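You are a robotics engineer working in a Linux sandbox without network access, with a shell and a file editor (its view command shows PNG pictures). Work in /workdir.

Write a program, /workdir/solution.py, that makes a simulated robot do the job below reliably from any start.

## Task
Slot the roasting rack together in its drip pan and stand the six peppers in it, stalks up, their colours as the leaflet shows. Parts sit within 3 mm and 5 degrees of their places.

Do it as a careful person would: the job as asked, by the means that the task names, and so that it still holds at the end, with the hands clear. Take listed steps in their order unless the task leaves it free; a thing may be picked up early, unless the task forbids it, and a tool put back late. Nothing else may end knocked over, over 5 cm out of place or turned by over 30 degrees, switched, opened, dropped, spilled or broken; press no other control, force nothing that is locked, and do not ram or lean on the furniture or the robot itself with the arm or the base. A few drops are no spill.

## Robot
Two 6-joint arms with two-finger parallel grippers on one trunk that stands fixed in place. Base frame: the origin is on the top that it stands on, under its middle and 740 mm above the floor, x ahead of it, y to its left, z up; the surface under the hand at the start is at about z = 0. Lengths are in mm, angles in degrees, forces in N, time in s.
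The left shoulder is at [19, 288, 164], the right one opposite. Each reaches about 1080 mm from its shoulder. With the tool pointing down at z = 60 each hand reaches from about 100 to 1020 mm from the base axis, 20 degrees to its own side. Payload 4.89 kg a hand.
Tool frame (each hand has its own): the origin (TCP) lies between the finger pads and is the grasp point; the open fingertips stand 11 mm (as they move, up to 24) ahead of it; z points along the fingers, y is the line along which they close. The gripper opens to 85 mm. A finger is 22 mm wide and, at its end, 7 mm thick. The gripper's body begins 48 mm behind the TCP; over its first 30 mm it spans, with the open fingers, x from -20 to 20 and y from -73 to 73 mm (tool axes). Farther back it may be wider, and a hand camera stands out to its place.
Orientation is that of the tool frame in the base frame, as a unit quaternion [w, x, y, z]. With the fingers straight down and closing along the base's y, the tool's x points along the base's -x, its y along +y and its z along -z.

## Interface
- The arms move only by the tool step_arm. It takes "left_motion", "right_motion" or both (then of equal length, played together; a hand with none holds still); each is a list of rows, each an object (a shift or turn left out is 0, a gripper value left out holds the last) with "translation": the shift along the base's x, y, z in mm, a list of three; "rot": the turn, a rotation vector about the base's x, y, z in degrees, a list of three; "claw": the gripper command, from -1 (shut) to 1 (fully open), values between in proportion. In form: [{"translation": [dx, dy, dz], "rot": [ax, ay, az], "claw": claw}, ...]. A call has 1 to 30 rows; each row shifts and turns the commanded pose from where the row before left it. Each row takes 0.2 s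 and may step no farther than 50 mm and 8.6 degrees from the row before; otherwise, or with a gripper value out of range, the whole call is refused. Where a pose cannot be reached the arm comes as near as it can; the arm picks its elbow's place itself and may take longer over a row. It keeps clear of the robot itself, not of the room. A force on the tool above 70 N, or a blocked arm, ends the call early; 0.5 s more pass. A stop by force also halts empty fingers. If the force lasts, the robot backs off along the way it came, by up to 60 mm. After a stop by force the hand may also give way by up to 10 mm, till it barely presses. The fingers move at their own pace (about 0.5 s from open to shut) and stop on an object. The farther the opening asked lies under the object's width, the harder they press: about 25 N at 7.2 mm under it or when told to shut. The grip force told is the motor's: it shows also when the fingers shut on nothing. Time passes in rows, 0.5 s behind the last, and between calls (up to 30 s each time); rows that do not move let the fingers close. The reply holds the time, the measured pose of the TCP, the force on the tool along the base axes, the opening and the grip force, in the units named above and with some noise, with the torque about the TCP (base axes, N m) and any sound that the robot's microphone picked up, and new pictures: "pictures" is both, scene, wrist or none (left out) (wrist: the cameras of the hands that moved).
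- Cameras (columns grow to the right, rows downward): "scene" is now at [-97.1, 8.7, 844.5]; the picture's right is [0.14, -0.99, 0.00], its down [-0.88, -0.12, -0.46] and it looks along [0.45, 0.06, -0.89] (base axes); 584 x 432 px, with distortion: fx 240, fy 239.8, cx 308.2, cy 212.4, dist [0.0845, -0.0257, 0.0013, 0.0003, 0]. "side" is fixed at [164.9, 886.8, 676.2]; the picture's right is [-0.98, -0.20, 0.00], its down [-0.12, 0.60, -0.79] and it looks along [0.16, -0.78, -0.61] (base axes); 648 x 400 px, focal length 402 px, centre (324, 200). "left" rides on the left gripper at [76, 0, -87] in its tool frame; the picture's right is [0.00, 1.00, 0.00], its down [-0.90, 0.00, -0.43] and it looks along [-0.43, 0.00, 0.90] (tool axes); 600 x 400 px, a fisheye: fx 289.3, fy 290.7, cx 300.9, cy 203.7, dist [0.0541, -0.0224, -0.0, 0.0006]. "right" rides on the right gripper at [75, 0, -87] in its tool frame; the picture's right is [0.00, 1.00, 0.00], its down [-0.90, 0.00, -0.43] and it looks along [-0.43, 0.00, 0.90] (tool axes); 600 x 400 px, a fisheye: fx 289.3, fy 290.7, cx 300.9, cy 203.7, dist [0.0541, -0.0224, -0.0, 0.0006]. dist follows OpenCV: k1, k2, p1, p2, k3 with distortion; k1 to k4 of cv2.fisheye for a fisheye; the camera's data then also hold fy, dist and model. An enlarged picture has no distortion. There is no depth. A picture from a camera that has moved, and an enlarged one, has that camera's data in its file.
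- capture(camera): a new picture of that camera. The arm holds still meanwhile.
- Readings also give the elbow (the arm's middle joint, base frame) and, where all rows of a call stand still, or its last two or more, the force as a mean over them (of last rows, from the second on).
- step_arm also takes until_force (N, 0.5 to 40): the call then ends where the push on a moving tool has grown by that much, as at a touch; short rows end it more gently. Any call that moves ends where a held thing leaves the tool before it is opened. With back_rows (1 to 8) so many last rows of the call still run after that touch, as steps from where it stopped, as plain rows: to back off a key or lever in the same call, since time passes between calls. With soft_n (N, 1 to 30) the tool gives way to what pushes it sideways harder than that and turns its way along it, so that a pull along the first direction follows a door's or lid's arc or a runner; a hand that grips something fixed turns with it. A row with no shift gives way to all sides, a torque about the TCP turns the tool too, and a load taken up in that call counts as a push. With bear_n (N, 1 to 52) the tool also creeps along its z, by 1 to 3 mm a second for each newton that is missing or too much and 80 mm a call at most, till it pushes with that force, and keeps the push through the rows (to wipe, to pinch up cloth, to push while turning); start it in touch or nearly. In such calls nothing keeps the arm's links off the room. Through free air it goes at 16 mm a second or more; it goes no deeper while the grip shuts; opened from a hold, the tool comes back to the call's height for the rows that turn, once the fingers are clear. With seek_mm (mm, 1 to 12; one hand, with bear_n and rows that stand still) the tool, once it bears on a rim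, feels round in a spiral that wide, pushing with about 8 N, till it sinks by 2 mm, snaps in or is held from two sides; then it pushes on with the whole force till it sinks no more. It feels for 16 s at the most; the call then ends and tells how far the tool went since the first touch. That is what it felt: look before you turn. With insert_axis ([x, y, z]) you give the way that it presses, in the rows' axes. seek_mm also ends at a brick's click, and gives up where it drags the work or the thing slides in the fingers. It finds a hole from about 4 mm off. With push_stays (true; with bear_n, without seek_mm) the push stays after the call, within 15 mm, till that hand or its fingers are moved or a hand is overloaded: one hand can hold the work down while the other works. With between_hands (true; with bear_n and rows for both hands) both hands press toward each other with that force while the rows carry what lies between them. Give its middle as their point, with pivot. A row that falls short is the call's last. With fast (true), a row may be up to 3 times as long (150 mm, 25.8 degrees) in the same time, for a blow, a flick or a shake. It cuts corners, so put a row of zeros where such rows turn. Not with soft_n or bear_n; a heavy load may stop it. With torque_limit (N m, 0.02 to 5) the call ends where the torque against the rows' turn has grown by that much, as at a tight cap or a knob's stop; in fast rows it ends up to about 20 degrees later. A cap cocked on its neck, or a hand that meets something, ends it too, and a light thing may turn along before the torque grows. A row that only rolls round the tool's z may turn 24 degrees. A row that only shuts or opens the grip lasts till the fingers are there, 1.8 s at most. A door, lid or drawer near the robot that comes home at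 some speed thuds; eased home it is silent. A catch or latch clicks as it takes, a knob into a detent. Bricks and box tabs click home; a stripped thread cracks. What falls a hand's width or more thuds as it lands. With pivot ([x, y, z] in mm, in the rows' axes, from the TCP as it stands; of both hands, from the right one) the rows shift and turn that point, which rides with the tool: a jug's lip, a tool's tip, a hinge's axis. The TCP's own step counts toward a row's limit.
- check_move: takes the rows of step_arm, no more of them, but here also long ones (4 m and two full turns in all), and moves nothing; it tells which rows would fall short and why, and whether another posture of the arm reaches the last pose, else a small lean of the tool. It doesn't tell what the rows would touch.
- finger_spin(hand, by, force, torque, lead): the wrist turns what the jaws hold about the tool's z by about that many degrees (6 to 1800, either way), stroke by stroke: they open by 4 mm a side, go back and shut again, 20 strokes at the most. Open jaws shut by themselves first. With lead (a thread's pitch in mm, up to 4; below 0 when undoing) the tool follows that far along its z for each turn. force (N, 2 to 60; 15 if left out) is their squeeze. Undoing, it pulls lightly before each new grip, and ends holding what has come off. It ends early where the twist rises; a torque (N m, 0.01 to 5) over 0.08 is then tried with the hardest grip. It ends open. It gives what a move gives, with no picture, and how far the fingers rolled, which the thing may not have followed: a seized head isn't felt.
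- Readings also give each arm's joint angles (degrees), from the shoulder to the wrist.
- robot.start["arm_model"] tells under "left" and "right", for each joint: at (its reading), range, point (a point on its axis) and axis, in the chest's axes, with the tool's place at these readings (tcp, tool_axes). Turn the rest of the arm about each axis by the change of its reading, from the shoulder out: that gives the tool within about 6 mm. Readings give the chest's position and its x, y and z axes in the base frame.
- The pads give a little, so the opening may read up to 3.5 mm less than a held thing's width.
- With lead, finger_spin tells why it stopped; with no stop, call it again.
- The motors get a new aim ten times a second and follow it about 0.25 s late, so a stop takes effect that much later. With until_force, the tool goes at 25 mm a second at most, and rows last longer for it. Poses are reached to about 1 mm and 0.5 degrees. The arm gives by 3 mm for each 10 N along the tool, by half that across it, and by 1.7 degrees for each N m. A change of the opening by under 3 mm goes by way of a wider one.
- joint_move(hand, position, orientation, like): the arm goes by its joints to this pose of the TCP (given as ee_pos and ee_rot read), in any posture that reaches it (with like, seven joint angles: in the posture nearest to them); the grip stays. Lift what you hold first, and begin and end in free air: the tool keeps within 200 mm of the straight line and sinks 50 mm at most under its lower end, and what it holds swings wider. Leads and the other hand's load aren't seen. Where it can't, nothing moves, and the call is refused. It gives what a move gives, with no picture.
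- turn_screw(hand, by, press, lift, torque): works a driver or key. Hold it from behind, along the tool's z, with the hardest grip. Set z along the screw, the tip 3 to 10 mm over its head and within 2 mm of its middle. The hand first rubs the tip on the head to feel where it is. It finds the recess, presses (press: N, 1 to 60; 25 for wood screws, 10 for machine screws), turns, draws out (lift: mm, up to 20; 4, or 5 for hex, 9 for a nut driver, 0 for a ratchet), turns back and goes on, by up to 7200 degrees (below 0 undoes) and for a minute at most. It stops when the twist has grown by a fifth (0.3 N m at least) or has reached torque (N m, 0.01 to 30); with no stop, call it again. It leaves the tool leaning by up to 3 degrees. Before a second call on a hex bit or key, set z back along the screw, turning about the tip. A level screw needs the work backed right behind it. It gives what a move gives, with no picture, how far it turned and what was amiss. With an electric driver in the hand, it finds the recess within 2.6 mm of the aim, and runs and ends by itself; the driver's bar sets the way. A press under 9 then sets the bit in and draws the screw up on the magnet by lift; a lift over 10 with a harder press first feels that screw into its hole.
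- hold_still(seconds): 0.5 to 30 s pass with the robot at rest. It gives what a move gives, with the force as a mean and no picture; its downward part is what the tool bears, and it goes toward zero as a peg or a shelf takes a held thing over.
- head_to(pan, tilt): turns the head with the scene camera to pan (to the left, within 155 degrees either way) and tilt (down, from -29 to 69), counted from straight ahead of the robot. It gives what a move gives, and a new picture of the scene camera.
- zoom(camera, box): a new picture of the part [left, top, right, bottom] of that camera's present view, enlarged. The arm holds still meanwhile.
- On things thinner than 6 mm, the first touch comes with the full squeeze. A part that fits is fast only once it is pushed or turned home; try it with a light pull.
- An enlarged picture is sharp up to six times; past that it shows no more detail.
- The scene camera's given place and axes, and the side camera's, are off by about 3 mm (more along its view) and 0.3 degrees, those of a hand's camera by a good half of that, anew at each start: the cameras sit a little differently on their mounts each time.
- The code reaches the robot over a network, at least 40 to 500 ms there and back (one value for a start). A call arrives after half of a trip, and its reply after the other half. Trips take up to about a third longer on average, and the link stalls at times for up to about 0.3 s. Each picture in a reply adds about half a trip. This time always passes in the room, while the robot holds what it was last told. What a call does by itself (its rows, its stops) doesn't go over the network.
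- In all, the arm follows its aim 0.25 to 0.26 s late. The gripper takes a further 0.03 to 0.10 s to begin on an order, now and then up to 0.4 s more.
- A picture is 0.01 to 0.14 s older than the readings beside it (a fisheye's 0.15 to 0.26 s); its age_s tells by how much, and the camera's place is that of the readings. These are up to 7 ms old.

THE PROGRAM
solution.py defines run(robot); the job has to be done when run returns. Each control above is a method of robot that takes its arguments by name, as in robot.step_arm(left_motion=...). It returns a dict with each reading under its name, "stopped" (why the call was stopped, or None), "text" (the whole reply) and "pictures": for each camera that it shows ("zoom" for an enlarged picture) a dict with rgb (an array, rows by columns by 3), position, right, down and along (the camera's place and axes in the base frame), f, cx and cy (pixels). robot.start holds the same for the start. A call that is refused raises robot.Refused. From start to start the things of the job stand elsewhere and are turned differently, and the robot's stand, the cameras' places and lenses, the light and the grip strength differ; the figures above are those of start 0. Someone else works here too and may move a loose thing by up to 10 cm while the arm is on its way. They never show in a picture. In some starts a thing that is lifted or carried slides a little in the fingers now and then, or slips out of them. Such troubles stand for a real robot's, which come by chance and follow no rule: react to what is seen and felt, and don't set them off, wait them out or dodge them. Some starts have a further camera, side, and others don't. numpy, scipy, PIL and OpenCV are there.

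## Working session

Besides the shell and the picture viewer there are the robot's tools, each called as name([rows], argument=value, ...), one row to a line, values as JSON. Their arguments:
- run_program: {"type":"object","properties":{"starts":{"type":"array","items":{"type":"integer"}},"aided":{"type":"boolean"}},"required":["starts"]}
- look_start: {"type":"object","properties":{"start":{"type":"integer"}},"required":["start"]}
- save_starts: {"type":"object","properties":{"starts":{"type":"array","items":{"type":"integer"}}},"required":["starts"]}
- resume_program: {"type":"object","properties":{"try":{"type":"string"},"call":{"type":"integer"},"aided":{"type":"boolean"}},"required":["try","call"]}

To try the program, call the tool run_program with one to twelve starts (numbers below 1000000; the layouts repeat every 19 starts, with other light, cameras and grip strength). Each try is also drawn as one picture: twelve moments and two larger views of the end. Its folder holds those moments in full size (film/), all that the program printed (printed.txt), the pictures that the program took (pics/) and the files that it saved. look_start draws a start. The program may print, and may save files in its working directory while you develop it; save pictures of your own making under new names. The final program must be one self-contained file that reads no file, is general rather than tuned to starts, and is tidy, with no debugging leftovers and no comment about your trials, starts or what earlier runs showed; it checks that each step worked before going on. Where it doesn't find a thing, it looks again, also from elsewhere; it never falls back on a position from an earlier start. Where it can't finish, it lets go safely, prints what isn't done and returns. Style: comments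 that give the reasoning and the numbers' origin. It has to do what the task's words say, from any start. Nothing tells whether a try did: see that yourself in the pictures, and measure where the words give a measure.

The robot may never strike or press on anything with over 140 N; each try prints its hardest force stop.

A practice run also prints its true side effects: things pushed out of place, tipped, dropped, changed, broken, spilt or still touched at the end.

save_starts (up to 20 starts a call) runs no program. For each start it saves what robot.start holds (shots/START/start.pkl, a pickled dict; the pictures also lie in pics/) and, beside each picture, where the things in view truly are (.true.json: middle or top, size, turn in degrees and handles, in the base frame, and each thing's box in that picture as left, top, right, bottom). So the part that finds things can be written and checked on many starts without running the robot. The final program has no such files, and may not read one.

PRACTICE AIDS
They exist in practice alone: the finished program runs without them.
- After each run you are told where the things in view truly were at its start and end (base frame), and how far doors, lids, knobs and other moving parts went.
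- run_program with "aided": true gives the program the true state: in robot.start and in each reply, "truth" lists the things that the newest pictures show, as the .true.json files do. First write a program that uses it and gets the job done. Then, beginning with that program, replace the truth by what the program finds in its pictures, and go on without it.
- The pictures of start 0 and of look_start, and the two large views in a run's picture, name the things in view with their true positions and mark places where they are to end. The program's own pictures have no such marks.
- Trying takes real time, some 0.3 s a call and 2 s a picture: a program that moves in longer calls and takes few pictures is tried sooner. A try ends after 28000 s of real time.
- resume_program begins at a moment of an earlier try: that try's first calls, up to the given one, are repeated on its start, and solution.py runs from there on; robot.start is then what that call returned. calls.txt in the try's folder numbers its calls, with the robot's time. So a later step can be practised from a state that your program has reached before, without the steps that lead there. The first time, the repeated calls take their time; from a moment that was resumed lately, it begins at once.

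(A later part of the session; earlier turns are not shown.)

```bash
cd /workdir; cat src/70_shop.py
```

```text
# --------------------------------------------------------------------------------------------
# The workshop: what is known of where things are, and the looking that keeps it true
# --------------------------------------------------------------------------------------------

TABLE = box(np.eye(4), (-50, 650), (-550, 800), (-10, 10))
LOOKOUTS = np.array([(300, 440, 0), (320, -150, 0), (280, 150, 0), (150, -350, 0), (450, 650, 0)], float)
# Views: the bearings from the thing to the camera that suit (or any), the elevation, the distance.
OVERVIEWS = [((), 88, 400), ((0,), 55, 330)]
CLOSE_VIEWS = [((), 85, 260), ((0, 180), 50, 260), ((90, 270), 50, 260)]
# From all round, near and far, so that a camera's shift can be told from its turn.
PAN_VIEWS = [((0,), 60, 250), ((120,), 60, 250), ((240,), 60, 250), ((), 85, 180), ((), 38, 330)]

# Spreads along and about a thing's own axes: at rest as it should lie, fallen, and in its seat.
RESTING = {"end": ((4, 3, 0.3), (1, 0.3, 2)), "rail": ((4, 3, 0.3), (1, 0.2, 2)),
           "plate": ((4, 4, 1.2), (1, 1, 2)), "pepper": ((0.6, 3, 3), (5, 1, 0))}
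FLAT_ON_TABLE = (4, 4, 0), (0, 0, 2)
FALLEN = {"end": ((5, 5, 5), (15, 5, 5)), "rail": ((5, 5, 5), (20, 3, 3)),
          "plate": ((5, 5, 5), (6, 6, 4)), "pepper": ((5, 5, 5), (8, 8, 0))}
SEATED = {"end": ((1.5, 1.5, 3), (3, 2, 1)), "rail": ((1.5, 1.5, 3), (4, 2, 1)),
          "plate": ((1.5, 1.5, 3), (3, 2, 1)), "pepper": ((0.4, 0.4, 3), (8, 8, 0))}
# Along and about the tool's axes: between flat pads a sheet can only slide and pivot.
PINCHED = (6, 0.25, 6), (0.3, 5, 0.3)
ROUND_IN_HAND = (6, 1, 6), (3, 6, 3)
# The sheets that stand in a board's holders, and how.
HOLDERS = {"rack board": ("rail", [shift(0, y, BOARD_TOP) for y in (-100, -52)]),
           "pepper board": ("end", [shift(x, 0, BOARD_TOP) @ turn(z=90) for x in (-115, -68)])}


def rests(part, level, fallen):
    """The ways in which a thing may lie on a level surface."""
    if part.kind == "pepper":  # its axis rises by 7 degrees to the stalk
        return [shift(z=level + 14) @ turn(y=83) @ shift(z=-MIDDLES["pepper"])]
    flat = [shift(z=level + 5) @ turn(x=90)] * (fallen and part.kind in ("end", "rail"))
    return [shift(z=level)] + flat


def fit_loosely(part, guess, pictures, boxes, spreads):
    guess = part.alike(guess)[0]
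    fit = Fit(part, guess, freedom(guess, *spreads.get(part.kind, FLAT_ON_TABLE)), pictures, boxes)
    return refit_along(part, fit, pictures, boxes) if fit.support > UNLIKELY else fit


def round_about(place, reach):
    return box(shift(*place[:2]), (-reach, reach), (-reach, reach), (-10, 10))


class Workshop:
    def __init__(self, robot):
        self.robot = robot
        self.hands = left, right = Hand(robot, "left"), Hand(robot, "right")
        left.other, right.other = right, left
        self.lenses = {camera: Picture(data, NO_LOAD, None) for camera, data in robot.start["pictures"].items()}
        self.leaflet, self.pan = Part("leaflet"), Part("pan")
        self.boards = [Part(kind) for kind in HOLDERS]
        self.pieces = ([Part(kind) for kind in ("plate", "end", "end", "rail", "rail")]
                       + [Part("pepper", colour) for colour in COLOURS * 2])
        self.colours = None  # for the holes, as the leaflet shows them
        self.homes = []  # the kind and the first place of each piece
        self.setbacks = 0  # in the present step
        self.random = np.random.default_rng(0)

    def jitter(self, count=None):
        """Random extra costs that grow as setbacks repeat, so that the same way is not tried again."""
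        return self.random.uniform(0, 10 * np.clip(self.setbacks - 1, 0, 4), count)

    def boxes(self, *but):
        return [solid for part in [self.leaflet, self.pan] + self.boards + self.pieces
                if part.pose is not None and part not in but for solid in part.boxes()]

    def obstacles(self, *but):
        """The boxes, and all the room that a thing might take up whose place is not known."""
        boxes = self.boxes(*but)
        if self.leaflet.pose is None:
            boxes.append(box(np.eye(4), (400, 900), (-600, 800), (0, 295)))
        if any(part.pose is None for part in [self.pan] + self.pieces):
            boxes.append(UNCHARTED)
        return boxes

    def lying(self):
        """The pieces that are known to be neither in a hand nor in the rack."""
        held = [hand.part for hand in self.hands]
        return [part for part in self.pieces if part.pose is not None and part.seat is None and part not in held]

    # ---- Pictures

    def photograph(self, hand=None, target=None):
        """A picture by a hand's camera or else the head's; with a target, enlarged round that."""
        camera = hand.side if hand else "scene"
        if target is None:
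            data = self.robot.capture(camera=camera)["pictures"][camera]
        else:
            lens, half = self.lenses[camera], 140 if hand else 50
            if hand:
                target = apply(lens.pose @ inverse(hand.pose @ CAMERA_IN_TOOL), target)
            u, v = np.clip(lens.project(target), half, np.array(lens.rgb.shape[1::-1]) - half).astype(int).tolist()
            data = self.robot.zoom(camera=camera, box=[u - half, v - half, u + half, v + half])["pictures"]["zoom"]
        arms = np.vstack([arm_balls(arm.side, arm.joints, arm.pose, arm.opening) for arm in self.hands])
        return Picture(data, arms, hand.mount if hand else None)

    @staticmethod
    def is_parked(hand):
        return np.abs(hand.joints - hand.parked).max() < 3

    def park(self, hand):
        if not self.is_parked(hand):
            hand.travel(skeleton(hand.side, hand.parked)[0][0], self.obstacles(hand.part), FULL_OPENING)

    def choose_parking(self):
        """Lets each arm wait turned so far inward that its housing keeps 20 mm off a part over the rack."""
        over_rack = box(self.pan.pose, (-110, 110), (-68, 68), (RACK_TOP, 200))
        postures = PARKED + np.outer(range(0, 70, 6), np.eye(6)[0])
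        for hand in self.hands:
            room = housing_clearance(skeleton(hand.side, postures)[1], [over_rack])
            hand.parked = postures[np.minimum(room, 20).argmax()]

    def take_view(self, hand, points, view, boxes, to_come=(), faces=()):
        """Brings an empty hand's camera to where it sees the points; returns whether it could.

        boxes may hide them; to_come are poses that the other hand must still be able to take;
        faces are the normals of planes that should not be seen edge-on."""
        bearings, elevation, distance = view
        poses, costs = [], []
        for bearing, higher, farther, roll in itertools.product(
                range(0, 360, 20), (0, -12, 12, 24), (0, 70, 160), (90, 270, 0, 180)):
            if elevation + higher <= 90:  # the target lies 12 degrees off the axis, away from the fingers
                poses.append(turn(z=bearing) @ turn(y=90 - elevation - higher) @ shift(z=distance + farther)
                             @ DOWN @ turn(z=roll) @ turn(x=-12))
                off = min((abs((bearing - wanted + 180) % 360 - 180) for wanted in bearings), default=0)
                costs.append(off + 1.5 * abs(higher) + farther / 4 + 15 * (roll % 180 == 0))
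        cameras = shift(*points.mean(0)) @ np.array(poses)
        tools = cameras @ inverse(CAMERA_IN_TOOL)
        joints, obstacles, other = solve_all(hand.side, tools), self.obstacles(), hand.other
        obstacles += [solid for pose in to_come[:1] for solid in other.part.boxes(pose @ inverse(other.grip))]
        costs = costs + np.abs(joints - hand.joints).sum(1) / 15 + self.jitter(len(costs))
        for normal in faces:
            costs += 200 * np.maximum(0.45 - np.abs(unit(cameras[:, :3, 3] - points.mean(0)) @ normal), 0)
        good = np.argsort(costs)[:np.isfinite(costs).sum()]
        for posture in [other.joints] + [solve_all(other.side, [pose]) for pose in to_come]:
            if len(good) and np.isfinite(posture).all():
                good = good[hand.clearance(joints[good], obstacles, 20.0, FULL_OPENING, other=posture) > 8]
        arm = arm_balls(other.side, other.joints, other.pose, other.opening)

        def cost(k):
            eye = cameras[k, :3, 3]
            return costs[k] + 100 * np.mean(behind_balls(eye, points, arm) | hidden(eye, points, boxes))

        for k in sorted(good[:80], key=cost)[:3]:
            with contextlib.suppress(NoWay):
                hand.travel(tools[k], obstacles, FULL_OPENING)
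                hand.rest()
                return True
        return False

    def look_at(self, target, views, enlarged=False, hand=None):
        """Pictures of a place from these views, by the empty hand on its side unless one is named."""
        free = [hand] if hand else [hand for hand in self.hands[::1 if target[1] > 60 else -1] if not hand.part]
        for hand in free:
            if not hand.other.part:
                self.park(hand.other)
            pictures = [self.photograph(hand, target if enlarged else None)
                        for view in views if self.take_view(hand, target[None], view, self.leaflet_boxes())]
            if pictures:
                return pictures
        return []

    def leaflet_boxes(self):
        return [] if self.leaflet.pose is None else self.leaflet.boxes()

    # ---- Finding things

    def is_possible(self, part, pose, pictures):
        """Whether a piece there would take up no other's room, and show its own colour."""
        if part not in self.pieces:
            return True
        balls = carried(pose, part.balls)[:, :3]
        taken = box_distance(balls, self.boxes(part, self.pan, *self.boards)) < 0
        return (taken.mean() < 0.25 and balls[:, 2].min() > -4
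                and (not part.colour or has_its_colour(part, pose, pictures, self.boxes(part))))

    def candidates(self, part, pictures, area, level, fallen):
        """Fits of the thing at the places in the area where the pictures show something like it."""
        guesses = [guess for rest in rests(part, level, fallen)
                   for guess in search(part, rest, pictures, self.leaflet_boxes(), area, 4)]
        # A sheet on its side, or a half-built rack, differs but little from itself turned round.
        guesses += [about(part.middle(guess), turn(z=180)) @ guess
                    for guess in guesses if part.riders or (lean(guess) > 45 and not part.colour)]
        return [fit_loosely(part, guess, pictures, self.boxes(part), FALLEN if fallen else RESTING)
                for guess in guesses]

    def find(self, parts, pictures, level):
        """Gives their places to those of the things that the pictures show lying as they should."""
        sorts = {part.name: part for part in parts}.values()
        fits = [(fit, sort.name) for sort in sorts for fit in self.candidates(sort, pictures, TABLE, level, False)]
        for fit, name in sorted(fits, key=lambda found: -found[0].support):
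            part = next((part for part in parts if part.name == name and part.pose is None), None)
            if part and fit.good and self.is_possible(part, fit.pose, pictures):
                part.move_to(fit.pose)

    def find_boards(self, pictures):
        """A board is hard to tell from the table, so it is sought under the sheets that stand on it."""
        for board in self.boards:
            kind, holders = HOLDERS[board.kind]
            guesses = [same @ inverse(holder) for sheet in self.lying() if sheet.kind == kind and lean(sheet.pose) < 8
                       for same in sheet.alike(sheet.pose) for holder in holders]
            guesses = [shift(*guess[:2, 3]) @ turn(z=heading(guess)) for guess in guesses]
            fits = [fit_loosely(board, guess, pictures, self.boxes(board), RESTING)
                    for guess in guesses + [board.pose] * (board.pose is not None)]
            best = max((fit for fit in fits if fit.seen > 80), key=lambda fit: fit.support, default=None)
            if best and (best.good or board.pose is None):
                board.pose = best.pose

    def review(self, pictures):
        """Follows the lying pieces that the pictures show, and gives up the places of those gone."""
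        for part in self.lying():
            fit = fit_loosely(part, part.pose, pictures, self.boxes(part), RESTING)
            if fit.seen > 100 and fit.support > SURE and not part.within(fit.pose, 2.5, 2.5):
                part.pose = fit.pose
            elif fit.seen > 100 and fit.support < UNLIKELY:
                part.lose()

    def locate(self, part):
        """Seeks a thing round its last place, then all over the table; returns whether it is found."""
        stations = [(place, OVERVIEWS) for place in LOOKOUTS]
        likely = [] if part.last_seen is None else [part.last_seen]
        if likely:
            stations.insert(0, (part.middle(part.last_seen) * [1, 1, 0], CLOSE_VIEWS))
        levels = [PAN_FLOOR] if part in self.pieces else [0.0]
        if part in self.pieces and self.pan.pose is not None:  # it may have fallen into or on to the rack
            likely += [self.pan.pose @ seat for seat in SEATS[part.kind] if not self.is_filled(seat)]
            levels += [RACK_TOP] * bool(self.pan.riders)
        for place, views in stations:
            pictures = self.look_at(place, views)
            if not pictures:
                continue
            self.review(pictures)
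            fits = [fit_loosely(part, guess, pictures, self.boxes(part), FALLEN) for guess in likely]
            for level in levels:
                fits += self.candidates(part, pictures, round_about(place, 220), level, True)
            fits = [fit for fit in fits
                    if fit.support > UNLIKELY and fit.seen > 40 and self.is_possible(part, fit.pose, pictures)]
            for fit in sorted(fits, key=lambda fit: -fit.support)[:2]:
                close = self.look_at(part.middle(fit.pose), CLOSE_VIEWS, True) or pictures
                fit = fit_loosely(part, fit.pose, close, self.boxes(part), FALLEN)
                if fit.good and self.is_possible(part, fit.pose, close):
                    part.move_to(fit.pose)
                    self.find_boards(pictures)
                    return True
        return False

    def find_missing(self):
        """Finds whatever is not known to be anywhere. The job goes on without a piece that is gone."""
        for thing in (self.leaflet, self.pan):
            if thing.pose is None and not self.locate(thing):
                raise Setback(f"the {thing.name} is nowhere to be seen")
        while part := next((part for part in self.pieces if part.pose is None), None):
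            if not self.locate(part):
                print(f"One {part.name} is nowhere to be seen.")
                self.pieces.remove(part)

    def survey(self):
        """Finds everything, and on the way measures how the hand cameras sit on their mounts."""
        for hand in self.hands:
            self.park(hand)
        pictures = [self.photograph(hand) for hand in (None, *self.hands)]
        for thing in (self.leaflet, self.pan):
            self.find([thing], pictures, 0.0)
            if thing.pose is None and not self.locate(thing):
                raise Setback(f"the {thing.name} is nowhere to be seen")
        self.colours = self.colours or self.read_leaflet()
        if not self.colours:
            raise Setback("the leaflet's colours cannot be made out")
        views = [self.look_at(self.pan.middle(), PAN_VIEWS, hand=hand) for hand in self.hands]
        mounts, fewest = calibrate(self.pan, views, self.leaflet_boxes())
        if fewest < 4:
            self.pan.lose()
            raise Setback("the views of the pan do not agree")
        for hand, mount in zip(self.hands, mounts):
            hand.mount = mount
        pictures = [picture for place in LOOKOUTS[1::-1] for picture in self.look_at(place, OVERVIEWS)]
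        self.find(self.pieces, pictures, BOARD_TOP)
        self.find_boards(pictures)
        self.homes = [(part.kind, part.pose) for part in self.lying()]

    def read_leaflet(self):
        """The colours for the holes: through the head's camera, or else from nearer by."""
        panel = apply(self.leaflet.pose @ SHEET_OF_LEAFLET, [130, 60, 0])
        colours = read_colours(self.photograph(None, panel), self.leaflet)
        for view in (((180,), 55, 300), ((140, 220), 45, 250), ((180,), 70, 220)):
            if not colours:
                pictures = self.look_at(panel, [view], True)
                colours = pictures and read_colours(pictures[0], self.leaflet)
        return colours

    # ---- Measuring

    def observe(self, hand, tool, to_come=()):
        """Brings the other hand's camera to look at the held part, as it will be at this tool pose.

        It looks square to the part's slipping, if it can get there. Returns whether it has a view."""
        part, pose = hand.part, tool @ inverse(hand.grip)
        bearing = heading((tool if part.colour else pose) @ turn(z=90))
        points = carried(pose, part.balls)[::1 if part.colour else 3, :3]
        faces = [tool[:3, 1]] + [pose[:3, 1]] * (not part.colour)
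        view = (bearing, bearing + 180), 42, 280
        return self.take_view(hand.other, points, view, self.boxes(part), [tool, *to_come], faces)

    def both_views(self, hand, target):
        hand.rest()
        return [self.photograph(hand), self.photograph(hand.other, target)]

    def measure(self, hand, pictures):
        """Finds out how the part now lies in the fingers."""
        part, fits = hand.part, []
        for slide, pivot in [(0, 0), *itertools.product((0, 20, -20), (14, -14, 28, -28)), (25, 0), (-25, 0)]:
            guess = hand.pose @ shift(x=slide) @ turn(y=pivot) @ inverse(hand.grip)
            free = freedom(hand.pose, *(ROUND_IN_HAND if part.colour else PINCHED), part.middle(guess) - hand.pose[:3, 3])
            fits.append(Fit(part, guess, free, pictures, self.boxes(part)))
            if fits[-1].good and fits[-1].support > SURE:
                break
        # Of two fits that are about as good, the smaller slip is the likelier.
        best = max(fits, key=lambda fit: (fit.good, fit.support - apart(part.pose, fit.pose)[1] / 500))
        best = refit_along(part, best, pictures, self.boxes(part))
        if not best.good:
            raise Setback(f"the pictures do not show how the {part.name} lies in the hand")
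        part.pose, hand.grip = best.pose, inverse(best.pose) @ hand.pose

    def follow_pan(self, pictures):
        """Checks that the pan is where it was, follows it if nudged, and sets the pictures right by it."""
        pan, boxes = self.pan, self.boxes(self.pan, *self.pan.riders)
        fit = fit_loosely(pan, pan.pose, pictures, boxes, RESTING)
        # Dark and half hidden, it shows weakly; but chance would not keep it just where it was.
        if not (fit.good or fit.support > UNLIKELY and pan.within(fit.pose, 2.0, 1.0)):
            pan.lose()
            raise Setback("the pan is not where it was")
        if not pan.within(fit.pose, 1.2, 0.6):  # less than that is the pictures' own error
            pan.move_to(fit.pose)
        Fit(pan, pan.pose, freedom(pan.pose, (0.1, 0.1, 0), (0, 0, 0.05)), pictures, boxes).align(pictures)
        return pictures

    def look_at_rack(self):
        return self.follow_pan(self.look_at(self.pan.middle() + 50 * UP, CLOSE_VIEWS, True))

    def is_filled(self, seat):
        return any(rider.seat is seat for rider in self.pan.riders)

    def sits(self, part, seat, pictures):
        """Whether the part is seen in its seat, with room for the errors of measuring.

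        These are about 0.6 mm and 1 degree; and a pepper's lean shows a quarter less than it is."""
        wanted = self.pan.pose @ seat
        fit = Fit(part, wanted, freedom(wanted, *SEATED[part.kind]), pictures, self.boxes(part))
        return fit.good and part.within(wanted, 2.3, 2.9, fit.pose)
```

```bash
cd /workdir; cat src/80_job.py; cat dev/build.sh; cat dev/sub.py
```

```text
# --------------------------------------------------------------------------------------------
# The job
# --------------------------------------------------------------------------------------------

# Aims beside the seat, in the part's own axes. The plate's slots have only 1 mm of play to each side.
DITHER = ((0, 0), (0, 0), (1.5, 0), (-1.5, 0), (0, 1.5), (0, -1.5))


class Job:
    def __init__(self, robot):
        self.shop = Workshop(robot)
        self.troubles = 0  # since the last grasp
        self.inspected = False

    def holder(self):
        return next((hand for hand in self.shop.hands if hand.part), None)

    # ---- Getting hold of a part

    def take(self, hand, part, pose, grasp):
        """Grips the part, lying or held out by the other hand, after a last look from close by."""
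        shop = self.shop
        hand.travel(backed(pose @ grasp.pose, APPROACH), shop.obstacles(), grasp.opening)
        if hand.other.part:
            shop.measure(hand.other, shop.both_views(hand, part.middle()))
        else:
            hand.rest()
            pictures = [shop.photograph(hand), shop.photograph(hand, part.middle())]
            fit = fit_loosely(part, pose, pictures, shop.boxes(part), RESTING)
            if fit.good:
                part.pose = fit.pose
            elif part.last_seen is None or not part.within(part.last_seen, 4.0, 4.0):
                part.lose()  # unless a search has only just confirmed this place
                raise Setback(f"the {part.name} is not where it was")
        tool = part.nearest(part.pose, pose) @ grasp.pose
        way = [hand.pose, backed(tool, APPROACH), tool]
        if hand.reaches(way, shop.boxes(part), grasp.opening, other=hand.other.joints) < -2:
            raise Setback(f"the {part.name} has shifted too far for this grasp")
        if hand.creep(backed, tool, np.array([APPROACH, 24, 8, 0]) + 6 * grasp.by_touch):
            self.miss(hand, part, "touched something short of")
        if grasp.by_touch and hand.feel(backed(hand.aim, -10.0), 4.0, 1.0):
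            # As they close, the fingertips come forward; but the lower one of a rolled hand also rises.
            rise = (grasp.opening - grasp.width) / 2 * abs(tool[2, 1])
            hand.go(backed(hand.aim, 0.8 + fingertip(grasp.width) - fingertip(grasp.opening) - rise))
        # Steel takes the full 25 N. Asking for 5.5 mm under a pepper's width gives it 19.
        hand.set_opening(max(grasp.width - 5.5, 0.0) if part.colour else 0.0)
        if not hand.feels_part() or hand.opening > grasp.width + 4:
            hand.set_opening(grasp.opening)
            self.miss(hand, part, "did not close on")
        hand.part, hand.grip, self.troubles = part, grasp.pose, 0
        part.pose = hand.pose @ inverse(hand.grip)

    @staticmethod
    def miss(hand, part, how):
        if not hand.other.part:
            part.lose()
        raise Setback(f"the {hand.side} hand {how} the {part.name}")

    def fetch(self, name, seat):
        """Picks up the easiest part of this name; but first one that lies in the pan, being in the way."""
        shop = self.shop
        parts = [part for part in shop.lying() if part.name == name]
        parts = [part for part in parts if box_distance(part.middle() * [1, 1, 0], shop.pan.boxes()) < 10] or parts
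        for part in parts:
            if part.within(shop.pan.pose @ seat, 10.0, 20.0) and self.accept(part, seat, shop.look_at_rack()):
                return
        for plan in (Planner.direct, Planner.indirect, Planner.anyhow):
            picks = [(pick, part) for part in parts if (pick := plan(Planner(shop, part, seat), part.pose))]
            if picks:
                (_, hand, pose, grasp, way_out), part = min(picks, key=lambda option: option[0].cost)
                shop.park(hand.other)
                self.take(hand, part, pose, grasp)
                for step in way_out:
                    hand.go(moved(hand.aim, step), 10.0)
                return
        for part in parts:
            part.lose()
        raise Setback(f"no {name} lies within reach")

    def hand_over(self, giver, planner, pose, grasp):
        shop, part = self.shop, giver.part
        shop.park(giver.other)
        giver.travel(pose @ giver.grip, shop.obstacles(part))
        shop.observe(giver, giver.aim)  # with no view of its own, the taker's last look has to do
        shop.measure(giver, shop.both_views(giver, part.middle()))
        if not (side_by_side(giver.grip, grasp.pose) and planner.can_meet(giver, giver.grip, grasp, part.pose, 0.0)):
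            raise Setback(f"the {part.name} has slid too far for this hand-over")
        self.take(giver.other, part, part.pose, grasp)
        giver.let_go()

    def lay_down(self, hand, pose):
        shop, part = self.shop, hand.part
        shop.park(hand.other)
        place, obstacles = pose @ hand.grip, shop.obstacles(part)
        hand.travel(hand.hover(raised(place, LIFT), obstacles), obstacles)
        shop.observe(hand, hand.aim, [place])
        with contextlib.suppress(Setback):  # unmeasured, it still goes down by touch
            shop.measure(hand, shop.both_views(hand, part.middle()))
        exact = part.nearest(pose) @ hand.grip
        if hand.reaches([raised(exact, LIFT), exact], shop.boxes(part), hand.loose, other=hand.other.joints) > -2:
            place = exact
        if not hand.creep(raised, place, (LIFT, 35, 28, 22)):
            hand.feel(raised(hand.aim, -24.0), 4.0, 1.5)
        hand.let_go()
        part.pose = pose

    # ---- Seating it

    def deliver(self, hand, seat):
        """Seats the part if this grip allows it, or else brings about a better grip."""
        planner = Planner(self.shop, hand.part, seat)
        if self.troubles < 4:
            if placing := planner.placing(hand, hand.grip, hand.loose):
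                return self.insert(hand, seat, placing[1])
            if meeting := planner.hand_over(hand, hand.grip, False) or planner.hand_over(hand, hand.grip, True):
                return self.hand_over(hand, planner, *meeting)
        place = planner.better_place(hand, hand.grip, hand.loose)
        return self.put_down(hand) if place is None else self.lay_down(hand, place)

    def put_down(self, hand):
        """Lays the part where such a part lay before or, failing that, anywhere on the boards."""
        part, planner = hand.part, Planner(self.shop, hand.part)
        for pose in itertools.chain(planner.free_places(hand, hand.grip, hand.loose), planner.any_places(hand)):
            with contextlib.suppress(NoWay):
                self.lay_down(hand, pose)
                part.lose()  # it may have fallen over
                return
        raise Setback(f"there is no place to put the {part.name} down")

    def insert(self, hand, seat, wanted):
        """Holds the part over its seat, measures it against the pan, and feels it down."""
        shop, part = self.shop, hand.part
        place, low = wanted @ hand.grip, ENTRY[part.kind] + HOVER
        shop.park(hand.other)
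        hand.travel(hand.hover(raised(place, low), shop.obstacles(part)), shop.obstacles(part))
        if not shop.observe(hand, raised(place, low), [place, backed(place, APPROACH)]):
            raise Setback(f"the {hand.other.side} hand finds no view of the {part.name}")
        if self.height(part, seat) > low + 15:
            hand.go(raised(self.take_aim(hand, seat), low), 7.0)
        for aside in DITHER:
            if self.lower(hand, seat, self.take_aim(hand, seat, aside)):
                break
            self.lift_clear(hand, wanted)
        else:
            raise Setback(f"the {part.name} does not go in")
        hand.let_go()
        if not (self.accept(part, seat, shop.follow_pan(shop.both_views(hand, part.middle())))
                or self.accept(part, seat, shop.look_at_rack())):
            part.lose()
            raise Setback(f"the {part.name} is not seen to sit in its place")

    def take_aim(self, hand, seat, aside=(0, 0)):
        """Measures the part against the pan; returns the tool's pose with the part in its seat."""
        shop, part = self.shop, hand.part
        between = (part.middle() + part.middle(shop.pan.pose @ seat)) / 2
        shop.measure(hand, shop.follow_pan(shop.both_views(hand, between)))
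        wanted = part.nearest(shop.pan.pose @ seat)
        self.lift_clear(hand, wanted)
        place = wanted @ shift(*aside) @ hand.grip
        if hand.reaches(way_in(part, place), shop.boxes(part), hand.loose, other=hand.other.joints) < -1:
            raise Setback(f"the {part.name} has slid too far to be seated from here")
        return place

    @staticmethod
    def lift_clear(hand, wanted):
        """Raises the part till no corner of it hangs down into the rack."""
        lacking = ENTRY[hand.part.kind] + 8 + hand.part.lowest(wanted) - hand.part.lowest()
        if lacking > 2:
            hand.go(raised(hand.aim, lacking), 4.0)

    def height(self, part, seat):
        return (part.middle() - part.middle(self.shop.pan.pose @ seat))[2]

    def lower(self, hand, seat, place):
        """Feels the part down into its seat; returns whether it is then far enough in to be let go.

        A sheet let go early jams, so it is taken right home: gently, then harder past a lead-in."""
        shop, part = self.shop, hand.part
        heights = ENTRY[part.kind] + np.array([20, 15, 10, 6, 3])
        if part.colour:
            hand.creep(raised, place, [*heights[::2], *DROP["pepper"] + np.array([22, 12, 6, 3, 0])])
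            return self.height(part, seat) < 2 * DROP["pepper"]
        if hand.creep(raised, place, heights):
            return False
        for force in (4.0, 4.0, 7.0):
            hand.feel(raised(hand.aim, -2.5 - self.height(part, seat)), force, 1.2)
            shop.measure(hand, shop.follow_pan(shop.both_views(hand, part.middle())))
            if part.within(shop.pan.pose @ seat, 2.0, 2.5):
                return True
            height = self.height(part, seat)
            if height > ENTRY[part.kind] - 2 and not part.within(raised(shop.pan.pose @ seat, height), 1.0, 3.0):
                break  # it stands on the rim
        return False

    def accept(self, part, seat, pictures):
        """Counts the part as seated if the pictures show it so."""
        pan = self.shop.pan
        if self.shop.sits(part, seat, pictures):
            part.seat, part.pose = seat, pan.pose @ seat
            pan.riders.append(part)
        return part.seat is seat

    # ---- The whole

    def recover(self):
        """After a setback: owns up to what has been dropped, and takes the hands out of the work."""
        for hand in self.shop.hands:
            if hand.part and not hand.feels_part():
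                part, hand.part = hand.part, None
                if hand.other.part is not part:
                    part.lose()
        for hand in sorted(self.shop.hands, key=lambda hand: -hand.pose[2, 3]):
            with contextlib.suppress(Setback):  # one that is blocked must not keep the other there
                hand.rise(self.shop.boxes(hand.part))

    def persist(self, action, is_done, tries):
        """Repeats an action till its aim is met, recovering from setbacks; returns whether it is."""
        in_a_row = self.shop.setbacks = 0
        for _ in range(tries):
            if (is_done() and not in_a_row) or in_a_row > 7:
                break
            try:
                if in_a_row:
                    self.recover()
                if not is_done():
                    action()
                in_a_row = 0
            except Setback as trouble:
                print(f"Setback: {trouble}.")
                in_a_row, self.troubles = in_a_row + 1, self.troubles + 1
                self.shop.setbacks += 1
        return is_done()

    def advance(self, name, seat):
        """The next step toward filling the seat."""
        self.shop.find_missing()
        self.shop.choose_parking()
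        if hand := self.holder():
            self.deliver(hand, seat)
        else:
            self.fetch(name, seat)

    def inspect(self):
        """Looks the rack over. A pepper that has been disturbed since is due to be set again.

        The plate hides the sheets that it rests on, and speaks for them."""
        shop = self.shop
        shop.find_missing()
        pictures = shop.look_at_rack()
        for part in [rider for rider in shop.pan.riders if rider.kind in ("plate", "pepper")]:
            if shop.sits(part, part.seat, pictures):
                continue
            if part.colour:
                shop.pan.riders.remove(part)
                part.seat = None
                part.lose()
            else:
                print("A last look does not confirm that the plate still sits in its place.")
        self.inspected = True

    def steps(self, holes=range(len(HOLES))):
        """The leaflet's steps, each as the name of a part and its seat. It leaves the peppers' order free."""
        colours = self.shop.colours or ["unknown"] * len(HOLES)
        return ([(kind, seat) for kind in STEEL for seat in SEATS[kind]]
                + [(f"{colours[hole]} pepper", SEATS["pepper"][hole]) for hole in holes])

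    def fill(self, name, seat):
        """Does one step, if it is not done and such a part is to be had; returns whether it is done."""
        shop = self.shop
        if not shop.is_filled(seat) and any(part.name == name and part.seat is None for part in shop.pieces):
            self.persist(functools.partial(self.advance, name, seat), functools.partial(shop.is_filled, seat), 20)
            self.persist(lambda: self.put_down(self.holder()), lambda: not self.holder(), 3)
        return shop.is_filled(seat)

    def build(self):
        """Goes through the steps; steel that is missing ends it, as all that follows rests on it."""
        if all(self.fill(*step) for step in self.steps(holes=())) and self.shop.pan.pose is not None:
            for step in self.steps(filling_order(self.shop)):
                self.fill(*step)


def run(robot):
    job = Job(robot)
    shop = job.shop
    if job.persist(shop.survey, lambda: bool(shop.homes), 4):
        for _ in range(3):
            job.build()
            job.inspected = False
            job.persist(job.inspect, lambda: job.inspected, 3)
            if all(part.seat is not None for part in shop.pieces):
                break
    for hand in shop.hands:
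        job.persist(functools.partial(shop.park, hand), lambda hand=hand: shop.is_parked(hand), 3)
    left = [name for name, seat in job.steps() if not shop.is_filled(seat)]
    print("Not in place: " + ", ".join(left) + "." if left else "The rack is built and the peppers stand in it.")
#!/bin/bash
# build.sh [run call]  -> solution.py with the logging wrapper (and a saved state to resume from)
cd /workdir; cat src/[0-9]*.py dev/wrap.py > solution.py
if [ -n "$1" ]; then python3 - "$1" "$2" <<'P'
import pickle,sys,glob,base64
L=pickle.load(open(glob.glob(f'/workdir/runs/{sys.argv[1]}*/log.pkl')[0],'rb'))
st=[s for s in L['states'] if s['call']<=int(sys.argv[2])][-1]; print('resume at call',st['call'])
open('/workdir/solution.py','a').write("import base64\nRESUME=pickle.loads(base64.b64decode(%r))\n"%base64.b64encode(pickle.dumps(dict(state=st))))
P
fi
python3 -c "exec(open('/workdir/solution.py').read())"
def sub(p,a,b):
    s=open(p).read(); assert s.count(a)==1,(p,a,s.count(a)); open(p,'w').write(s.replace(a,b))
G,K,H,T,SH,V,SE,P,S,J,W=['/workdir/src/%s.py'%n for n in '10_geom 20_kin 30_hand 40_parts 45_shapes 50_vision 55_search 60_plan 70_shop 80_job'.split()]+['/workdir/dev/wrap.py']
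```

```bash
cd /workdir; grep -n "homes" src/*.py; sed -n 1,140p src/50_vision.py
```

```text
src/60_plan.py:209:        homes = [home for kind, home in self.shop.homes if kind == part.kind]
src/60_plan.py:210:        for home in sorted(homes, key=lambda home: np.linalg.norm(part.middle(home) - part.middle())):
src/60_plan.py:225:        for (_, home), yaw in itertools.product(self.shop.homes, range(0, 360, 45)):
src/70_shop.py:60:        self.homes = []  # the kind and the first place of each piece
src/70_shop.py:284:        self.homes = [(part.kind, part.pose) for part in self.lying()]
src/80_job.py:287:    if job.persist(shop.survey, lambda: bool(shop.homes), 4):


# --------------------------------------------------------------------------------------------
# Seeing: a thing's pose is found by laying the edges of its shape on the edges in pictures.
# --------------------------------------------------------------------------------------------

GAMMA = 1.5  # from pixel values to light; with it, bright and dark things measure their true size
# The share of a contour that lies on edges: chance gives up to 0.4, a clear view 0.6 and more.
UNLIKELY, LIKELY, SURE = 0.3, 0.45, 0.55


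def sample(image, places):
    """The image's values between its pixels; the places may have any leading shape."""
    flat = places.reshape(-1, 2).astype(np.float32)
    padded = np.pad(flat, ((0, -len(flat) % 512), (0, 0))).reshape(-1, 512, 2)
    values = cv2.remap(image, padded, None, cv2.INTER_LINEAR, borderMode=cv2.BORDER_REPLICATE)
    return values.reshape(-1, image.shape[2])[:len(flat)].reshape(*places.shape[:-1], -1)


class Picture:
    def __init__(self, data, robot_balls, mount):
        """robot_balls: the robot as it then stood; mount: the correction of the camera's pose."""
        # A lens blurs light, not pixel values: edges are found in light, or dark things look small.
        self.light = cv2.GaussianBlur((data["rgb"].astype(np.float32) / 255) ** GAMMA, (0, 0), 0.6)
        self.rgb = 255 * self.light ** (1 / GAMMA)
        self.stated = frame(data["position"], data["along"], data["right"])
        self.correct(mount)
        self.focal = np.array([data["f"], data.get("fy", data["f"])])
        self.centre = np.array([data["cx"], data["cy"]]) - 0.5
        # The lens, as a table from a ray's angle off the axis to its distance from the centre.
        self.angles = np.radians(np.arange(0, 72, 0.25))
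        if data.get("model") == "fisheye":
            ideal, terms = self.angles, data["dist"]
            self.centre -= 0.2
        else:
            ideal, terms = np.tan(self.angles), data.get("dist", [0, 0])[:2]
        self.radii = ideal * (1 + sum(k * ideal ** (2 * n + 2) for n, k in enumerate(terms)))
        last = self.radii.argmax() + 1
        self.angles, self.radii = self.angles[:last], self.radii[:last]
        # The ball that stands for the camera itself hides nothing.
        apart_from_eye = np.linalg.norm(robot_balls[:, :3] - self.eye, axis=1) > robot_balls[:, 3] + 3
        self.robot_balls = robot_balls[apart_from_eye]

    def correct(self, mount):
        """slack is the spread of the pose: as stated for the cameras, or a fifth once measured."""
        self.pose = self.stated if mount is None else self.stated @ mount
        self.slack = np.repeat([2.0, 0.3] if mount is None else [0.4, 0.07], 3)

    @property
    def eye(self):
        return self.pose[:3, 3]

    def project(self, points):
        local = (points - self.eye) @ self.pose[:3, :3]
        off_axis = np.hypot(local[..., 0], local[..., 1]) + 1e-9
        radius = np.interp(np.arctan2(off_axis, local[..., 2]), self.angles, self.radii, right=9.0)
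        return self.centre + local[..., :2] * (radius / off_axis)[..., None] * self.focal

    def rays(self, pixels):
        flat = (pixels - self.centre) / self.focal
        angle = np.interp(np.linalg.norm(flat, axis=-1), self.radii, self.angles)[..., None]
        return np.concatenate([unit(flat) * np.sin(angle), np.cos(angle)], -1) @ self.pose[:3, :3].T

    def on_plane(self, pixels, height):
        """Where the rays through the pixels meet a level plane."""
        rays = self.rays(pixels)
        return self.eye + rays * ((height - self.eye[2]) / np.minimum(rays[..., 2], -1e-3))[..., None]

    def shows(self, points, boxes):
        """Which points lie in the picture, hidden neither by the robot nor by the boxes."""
        pixels = self.project(points)
        size = np.array(self.rgb.shape[1::-1])
        seen = np.all((pixels > 4) & (pixels < size - 5), 1)
        seen &= unit(points - self.eye) @ self.pose[:3, 2] > np.cos(np.radians(56))
        seen[seen] = ~behind_balls(self.eye, points[seen], self.robot_balls)
        seen[seen] = ~hidden(self.eye, points[seen], [(pose, half - 0.5) for pose, half in boxes])
        return seen


def behind_balls(eye, points, balls):
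    centres, reach = balls[:, :3] - eye, np.linalg.norm(points - eye, axis=1)[:, None]
    along = unit(points - eye) @ centres.T
    nearest = np.clip(along, 0, reach)
    return ((centres ** 2).sum(1) - 2 * nearest * along + nearest ** 2 < (balls[:, 3] + 0.5) ** 2).any(1)


def visible_contour(picture, part, pose, boxes):
    """The contour of a thing and of what sits in it, as far as the picture shows it."""
    members, pieces = [(part, pose)] + [(rider, pose @ rider.seat) for rider in part.riders], []
    for member, at in members:
        points, direction, out, tinted = contour(member.kind, at, picture.eye)
        others = [solid for other, there in members if other is not member for solid in other.boxes(there)]
        seen = picture.shows(points, boxes + others)
        seen &= np.linalg.norm(np.cross(unit(points - picture.eye), direction), axis=1) > 0.3
        if member.colour:  # a pepper hides none of its outline, but that is lost against dark fingers
            seen &= ~behind_balls(picture.eye, points + 25 * unit(points - picture.eye), picture.robot_balls)
        for own in member.boxes(at) * (not member.colour):  # these hide only what does not lie on them
            seen[seen] = ~hidden(picture.eye, points[seen], [own]) | (box_distance(points[seen], [own]) < 2.5)
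        pieces.append((points[seen], direction[seen], out[seen], tinted[seen], np.tile(member.tint, (seen.sum(), 1))))
    return map(np.concatenate, zip(*pieces))


def find_edges(picture, part, pose, boxes, reach):
    """Looks for edges across the thing's contour, up to reach mm to either side.

    For each contour point: how far a small motion of the thing (a shift and a turn about its
    middle, along the base's axes) takes it across its edge, the distances to the six best edges
    there, and how well each of them fits (0 to 1). Distances are in mm at the point."""
    points, direction, out, tinted, tints = visible_contour(picture, part, pose, boxes)
    if not len(points):
        return np.zeros((0, 6)), np.zeros((0, 6)), np.zeros((0, 6)), np.zeros(0), tinted
    across = unit(np.cross(points - picture.eye, direction))
    across *= np.where((across * out).sum(1) < 0, -1, 1)[:, None]
    pixels = picture.project(points)
    tangent = picture.project(points + direction) - pixels
    normal = unit(tangent) @ [[0, 1], [-1, 0]]
    scale = ((picture.project(points + across) - pixels) * normal).sum(1)  # pixels for 1 mm
    normal, scale = normal * np.sign(scale)[:, None], np.abs(scale)
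    steps = np.arange(-int(reach * np.median(scale)) - 5, int(reach * np.median(scale)) + 6)
    places = (pixels[:, None, None] + steps[:, None, None] * normal[:, None, None]
              + np.array([-1.2, 0.0, 1.2])[:, None] * tangent[:, None, None])
    light = sample(picture.light, places).mean(2)
    level = (ndimage.maximum_filter1d(light, 9, 1) + ndimage.minimum_filter1d(light, 9, 1)) / 2 + 0.003
    slope = np.gradient(light, axis=1) * 255 / GAMMA * level ** (1 / GAMMA - 1)  # in pixel values
    strength = np.linalg.norm(slope, axis=2)
    fall = np.maximum(-(slope * tints[:, None]).sum(2), 0.0)
    strength = np.where(tinted[:, None], 0.3 * strength + fall, strength)
    low, middle, high = strength[:, :-2], strength[:, 1:-1], strength[:, 2:]
    # Grain and shading change by up to some 4 levels a pixel; an edge also stands out from them.
    sharp = np.maximum(middle - ndimage.uniform_filter1d(ndimage.minimum_filter1d(middle, 7), 3), 0)
    weight = sharp ** 2 / (sharp ** 2 + 4.0 ** 2) * (middle >= low) * (middle > high)
    weight *= np.where(tinted[:, None], 0.35 + 0.65 * fall[:, 1:-1] / (fall[:, 1:-1] + 2.0), 0.7)
    place = steps[1:-1] + 0.5 * (high - low) / np.maximum(2 * middle - low - high, 1e-3)
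    best = np.argsort(-weight, 1)[:, :6]
    lever = np.radians(np.cross(points - part.middle(pose), across))
    return (np.hstack([across, lever]), np.take_along_axis(place, best, 1) / scale[:, None],
            np.take_along_axis(weight, best, 1), 1 / scale, tinted)


def nudged(part, pose, motion):
```

```bash
cd /workdir; sed -n 140,280p src/50_vision.py; cat src/55_search.py
```

```text
def nudged(part, pose, motion):
    """The pose after a shift and a turn about the thing's middle."""
    return shift(*motion[:3]) @ about(part.middle(pose), turn(*motion[3:])) @ pose


def freedom(axes, shifts, turns, lever=(0.0, 0.0, 0.0)):
    """Columns of motions that a thing may have made: one spread along or about each of the axes.

    lever leads from the point that it turns about to its middle."""
    columns = np.kron(np.eye(2), axes[:3, :3]) * np.concatenate([shifts, turns])
    columns[:3] += np.radians(np.cross(columns[3:].T, lever)).T
    return columns[:, np.abs(columns).sum(0) > 0]


def best_match(levers, places, weights, width, random):
    """The motion, in spreads, that lays most contour points on edges: a search that narrows."""
    cell = width / 2
    grid = np.arange(-np.abs(places[weights > 0]).max(initial=1) - 4 * width, 0, cell)
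    grid = np.arange(-len(grid), len(grid) + 1) * cell
    stiffness = levers.T @ levers / len(levers)
    size, rows = levers.shape[1], np.arange(len(levers)) * len(grid)
    crowd = random.normal(size=(2000, size)) * random.uniform(0, 1, (2000, 1)) ** 0.5
    for blur in width * np.array([2.5, 1.8, 1.3, 1.0, 1.0]):
        table = (weights[..., None] * np.exp(-0.5 * ((grid - places[..., None]) / blur) ** 2)).max(1)
        # Where edges lie thick, meeting one says little.
        table -= ndimage.uniform_filter1d(table, 2 * int(5 * blur / cell) + 1)
        cells = np.clip((crowd @ levers.T - grid[0]) / cell + 0.5, 0, len(grid) - 1).astype(int)
        score = table.ravel()[cells + rows].sum(1) - 0.5 * (crowd ** 2).sum(1)
        elite = crowd[np.argsort(-score)[:60]]
        spread = np.linalg.cholesky(np.linalg.inv(stiffness / blur ** 2 + 4 * np.eye(size)))
        steps = random.normal(size=(900, size)) * random.uniform(0.1, 1, (900, 1)) @ spread.T
        crowd = np.vstack([elite, np.repeat(elite, 15, 0) + steps])
    return elite[0]


def camera_effect(picture, middle):
    """How a thing seems to move when the camera shifts along and turns about its own axes."""
    axes = picture.pose[:3, :3]
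    swing = np.radians(np.cross(axes.T, middle - picture.eye)).T
    return -np.block([[axes, swing], [0 * axes, axes]])


class Fit:
    """A thing's pose as it fits the pictures best, starting from a guess.

    seen: how many points of its contour are in view; support: the share that lies on edges."""

    def __init__(self, part, guess, free, pictures, boxes):
        random = np.random.default_rng(0)
        self.pose, self.support, self.seen, self.errors = guess, 0.0, 0, np.zeros((len(pictures), 6))
        if not pictures:
            return
        radius = max(np.linalg.norm(half) for _, half in part.boxes(guess))
        reach = min(2.5 * (np.abs(free[:3]).max() + np.radians(np.abs(free[3:]).max()) * radius / 2), 35)
        # The unknowns, in spreads: the thing's motions, then each picture's own error.
        own = free.shape[1]
        total = np.zeros(own + 6 * len(pictures))
        for stage in range(4):
            found = [find_edges(p, part, self.pose, boxes, reach if stage < 2 else 2.5) for p in pictures]
            levers, places, weights, pixel, tinted = map(np.concatenate, zip(*found))
            if len(levers) < 12:
                return
            width = np.hypot(0.35, 0.6 * pixel)  # the shapes are good to about a third of a mm
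            moves = np.hstack([levers @ free, linalg.block_diag(*[
                edges[0] @ camera_effect(p, part.middle(self.pose)) * p.slack
                for p, edges in zip(pictures, found)])])
            places = places + (moves[:, :own] @ total[:own])[:, None]  # counted from the guess
            before = total[:own].copy()
            if stage < 2:
                pick = slice(None, None, 1 + len(levers) // 400)
                total[:own] = best_match(moves[pick, :own], places[pick], weights[pick],
                                         max(np.median(width), reach / 30), random)
                total[own:] = 0.0
            for widen in (2.0, 1.5, 1.0, 1.0, 1.0):
                match = weights * np.exp(-0.5 * ((places - (moves @ total)[:, None]) / (widen * width[:, None])) ** 2)
                place, match = places[np.arange(len(places)), match.argmax(1)], match.max(1)
                trust = match / width ** 2 / 4  # neighbours share their errors: four count as one
                normal = moves.T * trust @ moves + np.eye(len(total))
                total = np.linalg.solve(normal, moves.T @ (trust * place))
            self.pose = nudged(part, self.pose, free @ (total[:own] - before))
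        self.seen = len(match)
        # Edges without a tint to go by weigh 0.7 at best, and are met by chance more often.
        self.support = np.average(match / np.where(tinted, 1.0, 0.7), weights=np.where(tinted, 1.0, 0.4))
        self.errors = total[own:].reshape(-1, 6)
        self.information = levers.T * trust @ levers
        self.pull = levers.T @ (trust * (place - moves[:, :own] @ total[:own]))

    @property
    def good(self):
        return self.support > LIKELY and self.seen > 30

    def align(self, pictures):
        """Takes the errors that the fit found out of its pictures, for measuring against the thing."""
        for picture, error in zip(pictures, self.errors * [p.slack for p in pictures]):
            picture.pose = picture.pose @ shift(*error[:3]) @ turn(*error[3:])
            picture.slack = picture.slack / 2


def refit_along(part, fit, pictures, boxes):
    """A rail's long edges fit wherever it lies along them, so its ends get a search of their own."""
    if part.kind != "rail":
        return fit
    again = Fit(part, fit.pose, freedom(fit.pose, (14, 0.2, 0.3), (0.2, 0.2, 0.1)), pictures, boxes)
    return again if again.support > fit.support + 0.02 else fit


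def calibrate(pan, views, boxes):
    """Corrects the hand cameras' poses, and the pan's, so that all views of the pan agree.

    views: each camera's pictures. Returns the corrections and the fewest views that any rests on."""
    # The pan may lie anywhere on the table; a hand camera sits off by some 2 mm and 0.2 degrees.
    spreads = np.array([30.0, 30.0, 10.0] + [2.0, 2.0, 2.0, 0.2, 0.2, 0.2] * len(views))
    total, mounts = np.zeros(len(spreads)), [np.eye(4) for _ in views]
    for slack in (4.0, 1.5, 1.0):
        normal, pull, used = np.diag(spreads ** -2), -total / spreads ** 2, [0] * len(views)
        for k, pictures in enumerate(views):
            for picture in pictures:
                picture.correct(mounts[k])
                fit = Fit(pan, pan.pose, freedom(pan.pose, [slack] * 3, [0.4, 0.4, slack / 3]), [picture], boxes)
                if fit.support < 0.5:
                    continue
                seen = np.concatenate([pan.middle(fit.pose) - pan.middle(), difference(pan.pose, fit.pose)[1]])
                effect = np.zeros((6, len(spreads)))
                effect[[0, 1, 5], [0, 1, 2]] = 1
                effect[:, 3 + 6 * k:9 + 6 * k] = camera_effect(picture, pan.middle())
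                normal += effect.T @ fit.information @ effect
                pull += effect.T @ (fit.information @ seen + fit.pull)
                used[k] += 1
        step = np.linalg.solve(normal, pull)
        total += step
        pan.move_to(moved(pan.pose, [step[0], step[1], 0.0], step[2] * UP))
        mounts = [shift(*error[:3]) @ turn(*error[3:]) for error in total[3:].reshape(-1, 6)]
    return mounts, min(used)


def tint_map(picture, tint, height, boxes):
    """The picture in one tint, with NaN wherever the level plane at this height is hidden."""
    size = picture.rgb.shape[1::-1]
    coarse = np.stack(np.meshgrid(*(np.arange(2, n, 4) for n in size)), -1)
    open_view = picture.shows(picture.on_plane(coarse.reshape(-1, 2), height), boxes)
    mask = cv2.resize(open_view.reshape(coarse.shape[:2]).astype(np.uint8), size, interpolation=cv2.INTER_NEAREST)
    return np.where(mask, picture.rgb @ np.float32(tint), np.float32(np.nan))


def search(part, rest, pictures, boxes, area, count):
    """Rough poses in which the thing, lying as in rest, would explain edges in the pictures.

    Each trial lays one point of its outline on one edge pixel, which fixes place and heading;
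    the rest of the outline then votes. area is a box that the thing's middle has to be in."""
    random = np.random.default_rng(0)
    points, _, out, tinted = contour(part.kind, rest, part.middle(rest) + 3000 * UP)
    points = points - part.middle(rest) * [1, 1, 0]
    choice = random.permutation(np.flatnonzero(tinted & (np.abs(out[:, 2]) < 0.9)))[:72]
    # Places in the plane are complex numbers here, so that a turn is a product.
    outline, heights = points[choice, :2] @ [1, 1j], points[choice, 2]
    out = unit(out[choice, :2]) @ [1, 1j]
    maps = [tint_map(picture, part.tint, heights.min(), boxes) for picture in pictures]

    def votes(places, turns, some):
        total = np.zeros(len(places))
        for picture, image in zip(pictures, maps):
            sides = places[:, None, None] + turns[:, None, None] * (outline[some] + out[some] * [[-2.0], [3.5]])
            sides = np.stack([sides.real, sides.imag, np.broadcast_to(heights[some], sides.shape)], -1)
            values = sample(image[..., None], np.clip(picture.project(sides), 0, 2000))[..., 0]
            contrast = np.nan_to_num(values[:, 0] - values[:, 1])
            total += (contrast / np.hypot(contrast, 15.0)).mean(1)
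        return total * (box_distance(np.stack([places.real, places.imag, 0 * total], 1), [area]) <= 0)

    places, turns = [], []
    for picture, image in zip(pictures, maps):
        slope = np.stack(np.gradient(ndimage.gaussian_filter(image, 1.2))[::-1], -1)
        steep = np.nan_to_num(np.linalg.norm(slope, axis=2))
        rows, columns = np.nonzero((steep > 2.5) & (steep > 0.8 * ndimage.maximum_filter(steep, 3)))
        pixels = np.stack([columns, rows], 1)
        pixels = pixels[box_distance(picture.on_plane(pixels, heights.mean()) * [1, 1, 0], [area]) < np.abs(outline).max()]
        if not len(pixels):
            continue
        pixels = pixels[random.integers(len(pixels), size=24000 // len(pictures))]
        which = random.integers(len(outline), size=len(pixels))
        along = unit(slope[pixels[:, 1], pixels[:, 0]]) @ [[0, 1], [-1, 0]]
        here, there = (picture.on_plane(p, heights[which])[:, :2] @ [1, 1j] for p in (pixels, pixels + along))
        turns.append(np.exp(1j * np.angle(-1j * (there - here) / out[which])))
        places.append(here - turns[-1] * outline[which])
    if not places:
        return []
    places, turns = np.concatenate(places), np.concatenate(turns)
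    best = np.argsort(-votes(places, turns, slice(18)))[:500]
    places, turns = places[best], turns[best]
    score = votes(places, turns, slice(None))
    # The better ones climb: small random steps are kept where they win votes.
    for step in np.geomspace(6.0, 1.2, 14):
        best = np.argsort(-score)[:max(120, len(score) * 2 // 3)]
        places, turns, score = places[best], turns[best], score[best]
        noise = random.normal(size=(3, len(best))) * step * (random.uniform(size=(3, len(best))) < 0.5)
        new = places + turns * (noise[0] + 1j * noise[1]), turns * np.exp(1j * noise[2] / np.abs(outline).max())
        gain = np.maximum(votes(*new, slice(None)) - score, 0)
        places, turns, score = np.where(gain, new[0], places), np.where(gain, new[1], turns), score + gain
    found = []
    while len(found) < count and score.max() > 0.15:
        k = score.argmax()
        found.append(shift(places[k].real, places[k].imag) @ turn(z=np.angle(turns[k], deg=True))
                     @ shift(*-part.middle(rest)[:2]) @ rest)
        same_way = np.abs(np.angle((turns / turns[k]) ** (1 if part.colour else 2))) < 0.8
        score[(np.abs(places - places[k]) < 25) & same_way] = 0
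    return found


def colour_of(rgb):
    """The name of a pepper's colour, by hue; wood lies between red and yellow."""
    hue, saturation, _ = cv2.cvtColor(np.float32(rgb).reshape(1, 1, 3), cv2.COLOR_RGB2HSV).ravel()
    if saturation < 0.3:
        return None
    if hue < 17 or hue > 335:
        return "red"
    if 36 < hue < 62 and saturation > 0.6:
        return "yellow"
    return "green" if 68 < hue < 170 else None


def has_its_colour(part, pose, pictures, boxes):
    points = apply(pose, [(0, 0, z) for z in range(30, 70, 5)]) + 8 * UP
    if lean(pose) < 45:  # of a standing pepper only the shoulders show
        points = apply(pose, [(13 * np.cos(a), 13 * np.sin(a), 73) for a in RING[::6]])
    names = [colour_of(rgb) for picture in pictures
             for rgb in sample(picture.rgb, picture.project(points))[picture.shows(points, boxes)]]
    return names.count(part.colour) > 0.4 * len(names)


def read_colours(picture, leaflet):
    """The colours in the leaflet's view from above, in the order of HOLES, or None.

    That view fills the sheet's lower right corner, at 0.56 of the true size. A pepper shows there
    as a ring of its colour round the calyx; the six rings are laid where they are most vivid."""
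    def printed(x, y):
        points = apply(leaflet.pose @ SHEET_OF_LEAFLET, np.stack([x, y, 0 * x], -1))
        return sample(picture.rgb, picture.project(points))

    paper = np.percentile(printed(*np.mgrid[55.0:205:2, 5.0:115:2]).reshape(-1, 3), 92, axis=0)
    rings = 0.56 * (np.array(HOLES) @ [1, 1j])[:, None] + 7.0 * np.exp(1j * RING[::3])
    rings = (np.mgrid[110:139, 50:79].T.reshape(-1, 2) @ [1, 1j])[:, None, None] + rings
    tones = printed(rings.real, rings.imag) * 200 / paper
    best = np.sqrt(np.ptp(tones, axis=3)).sum((1, 2)).argmax()
    colours = [colour_of(np.median(ring, 0)) for ring in tones[best]]
    return colours if all(colours.count(name) == 2 for name in COLOURS) else None
```

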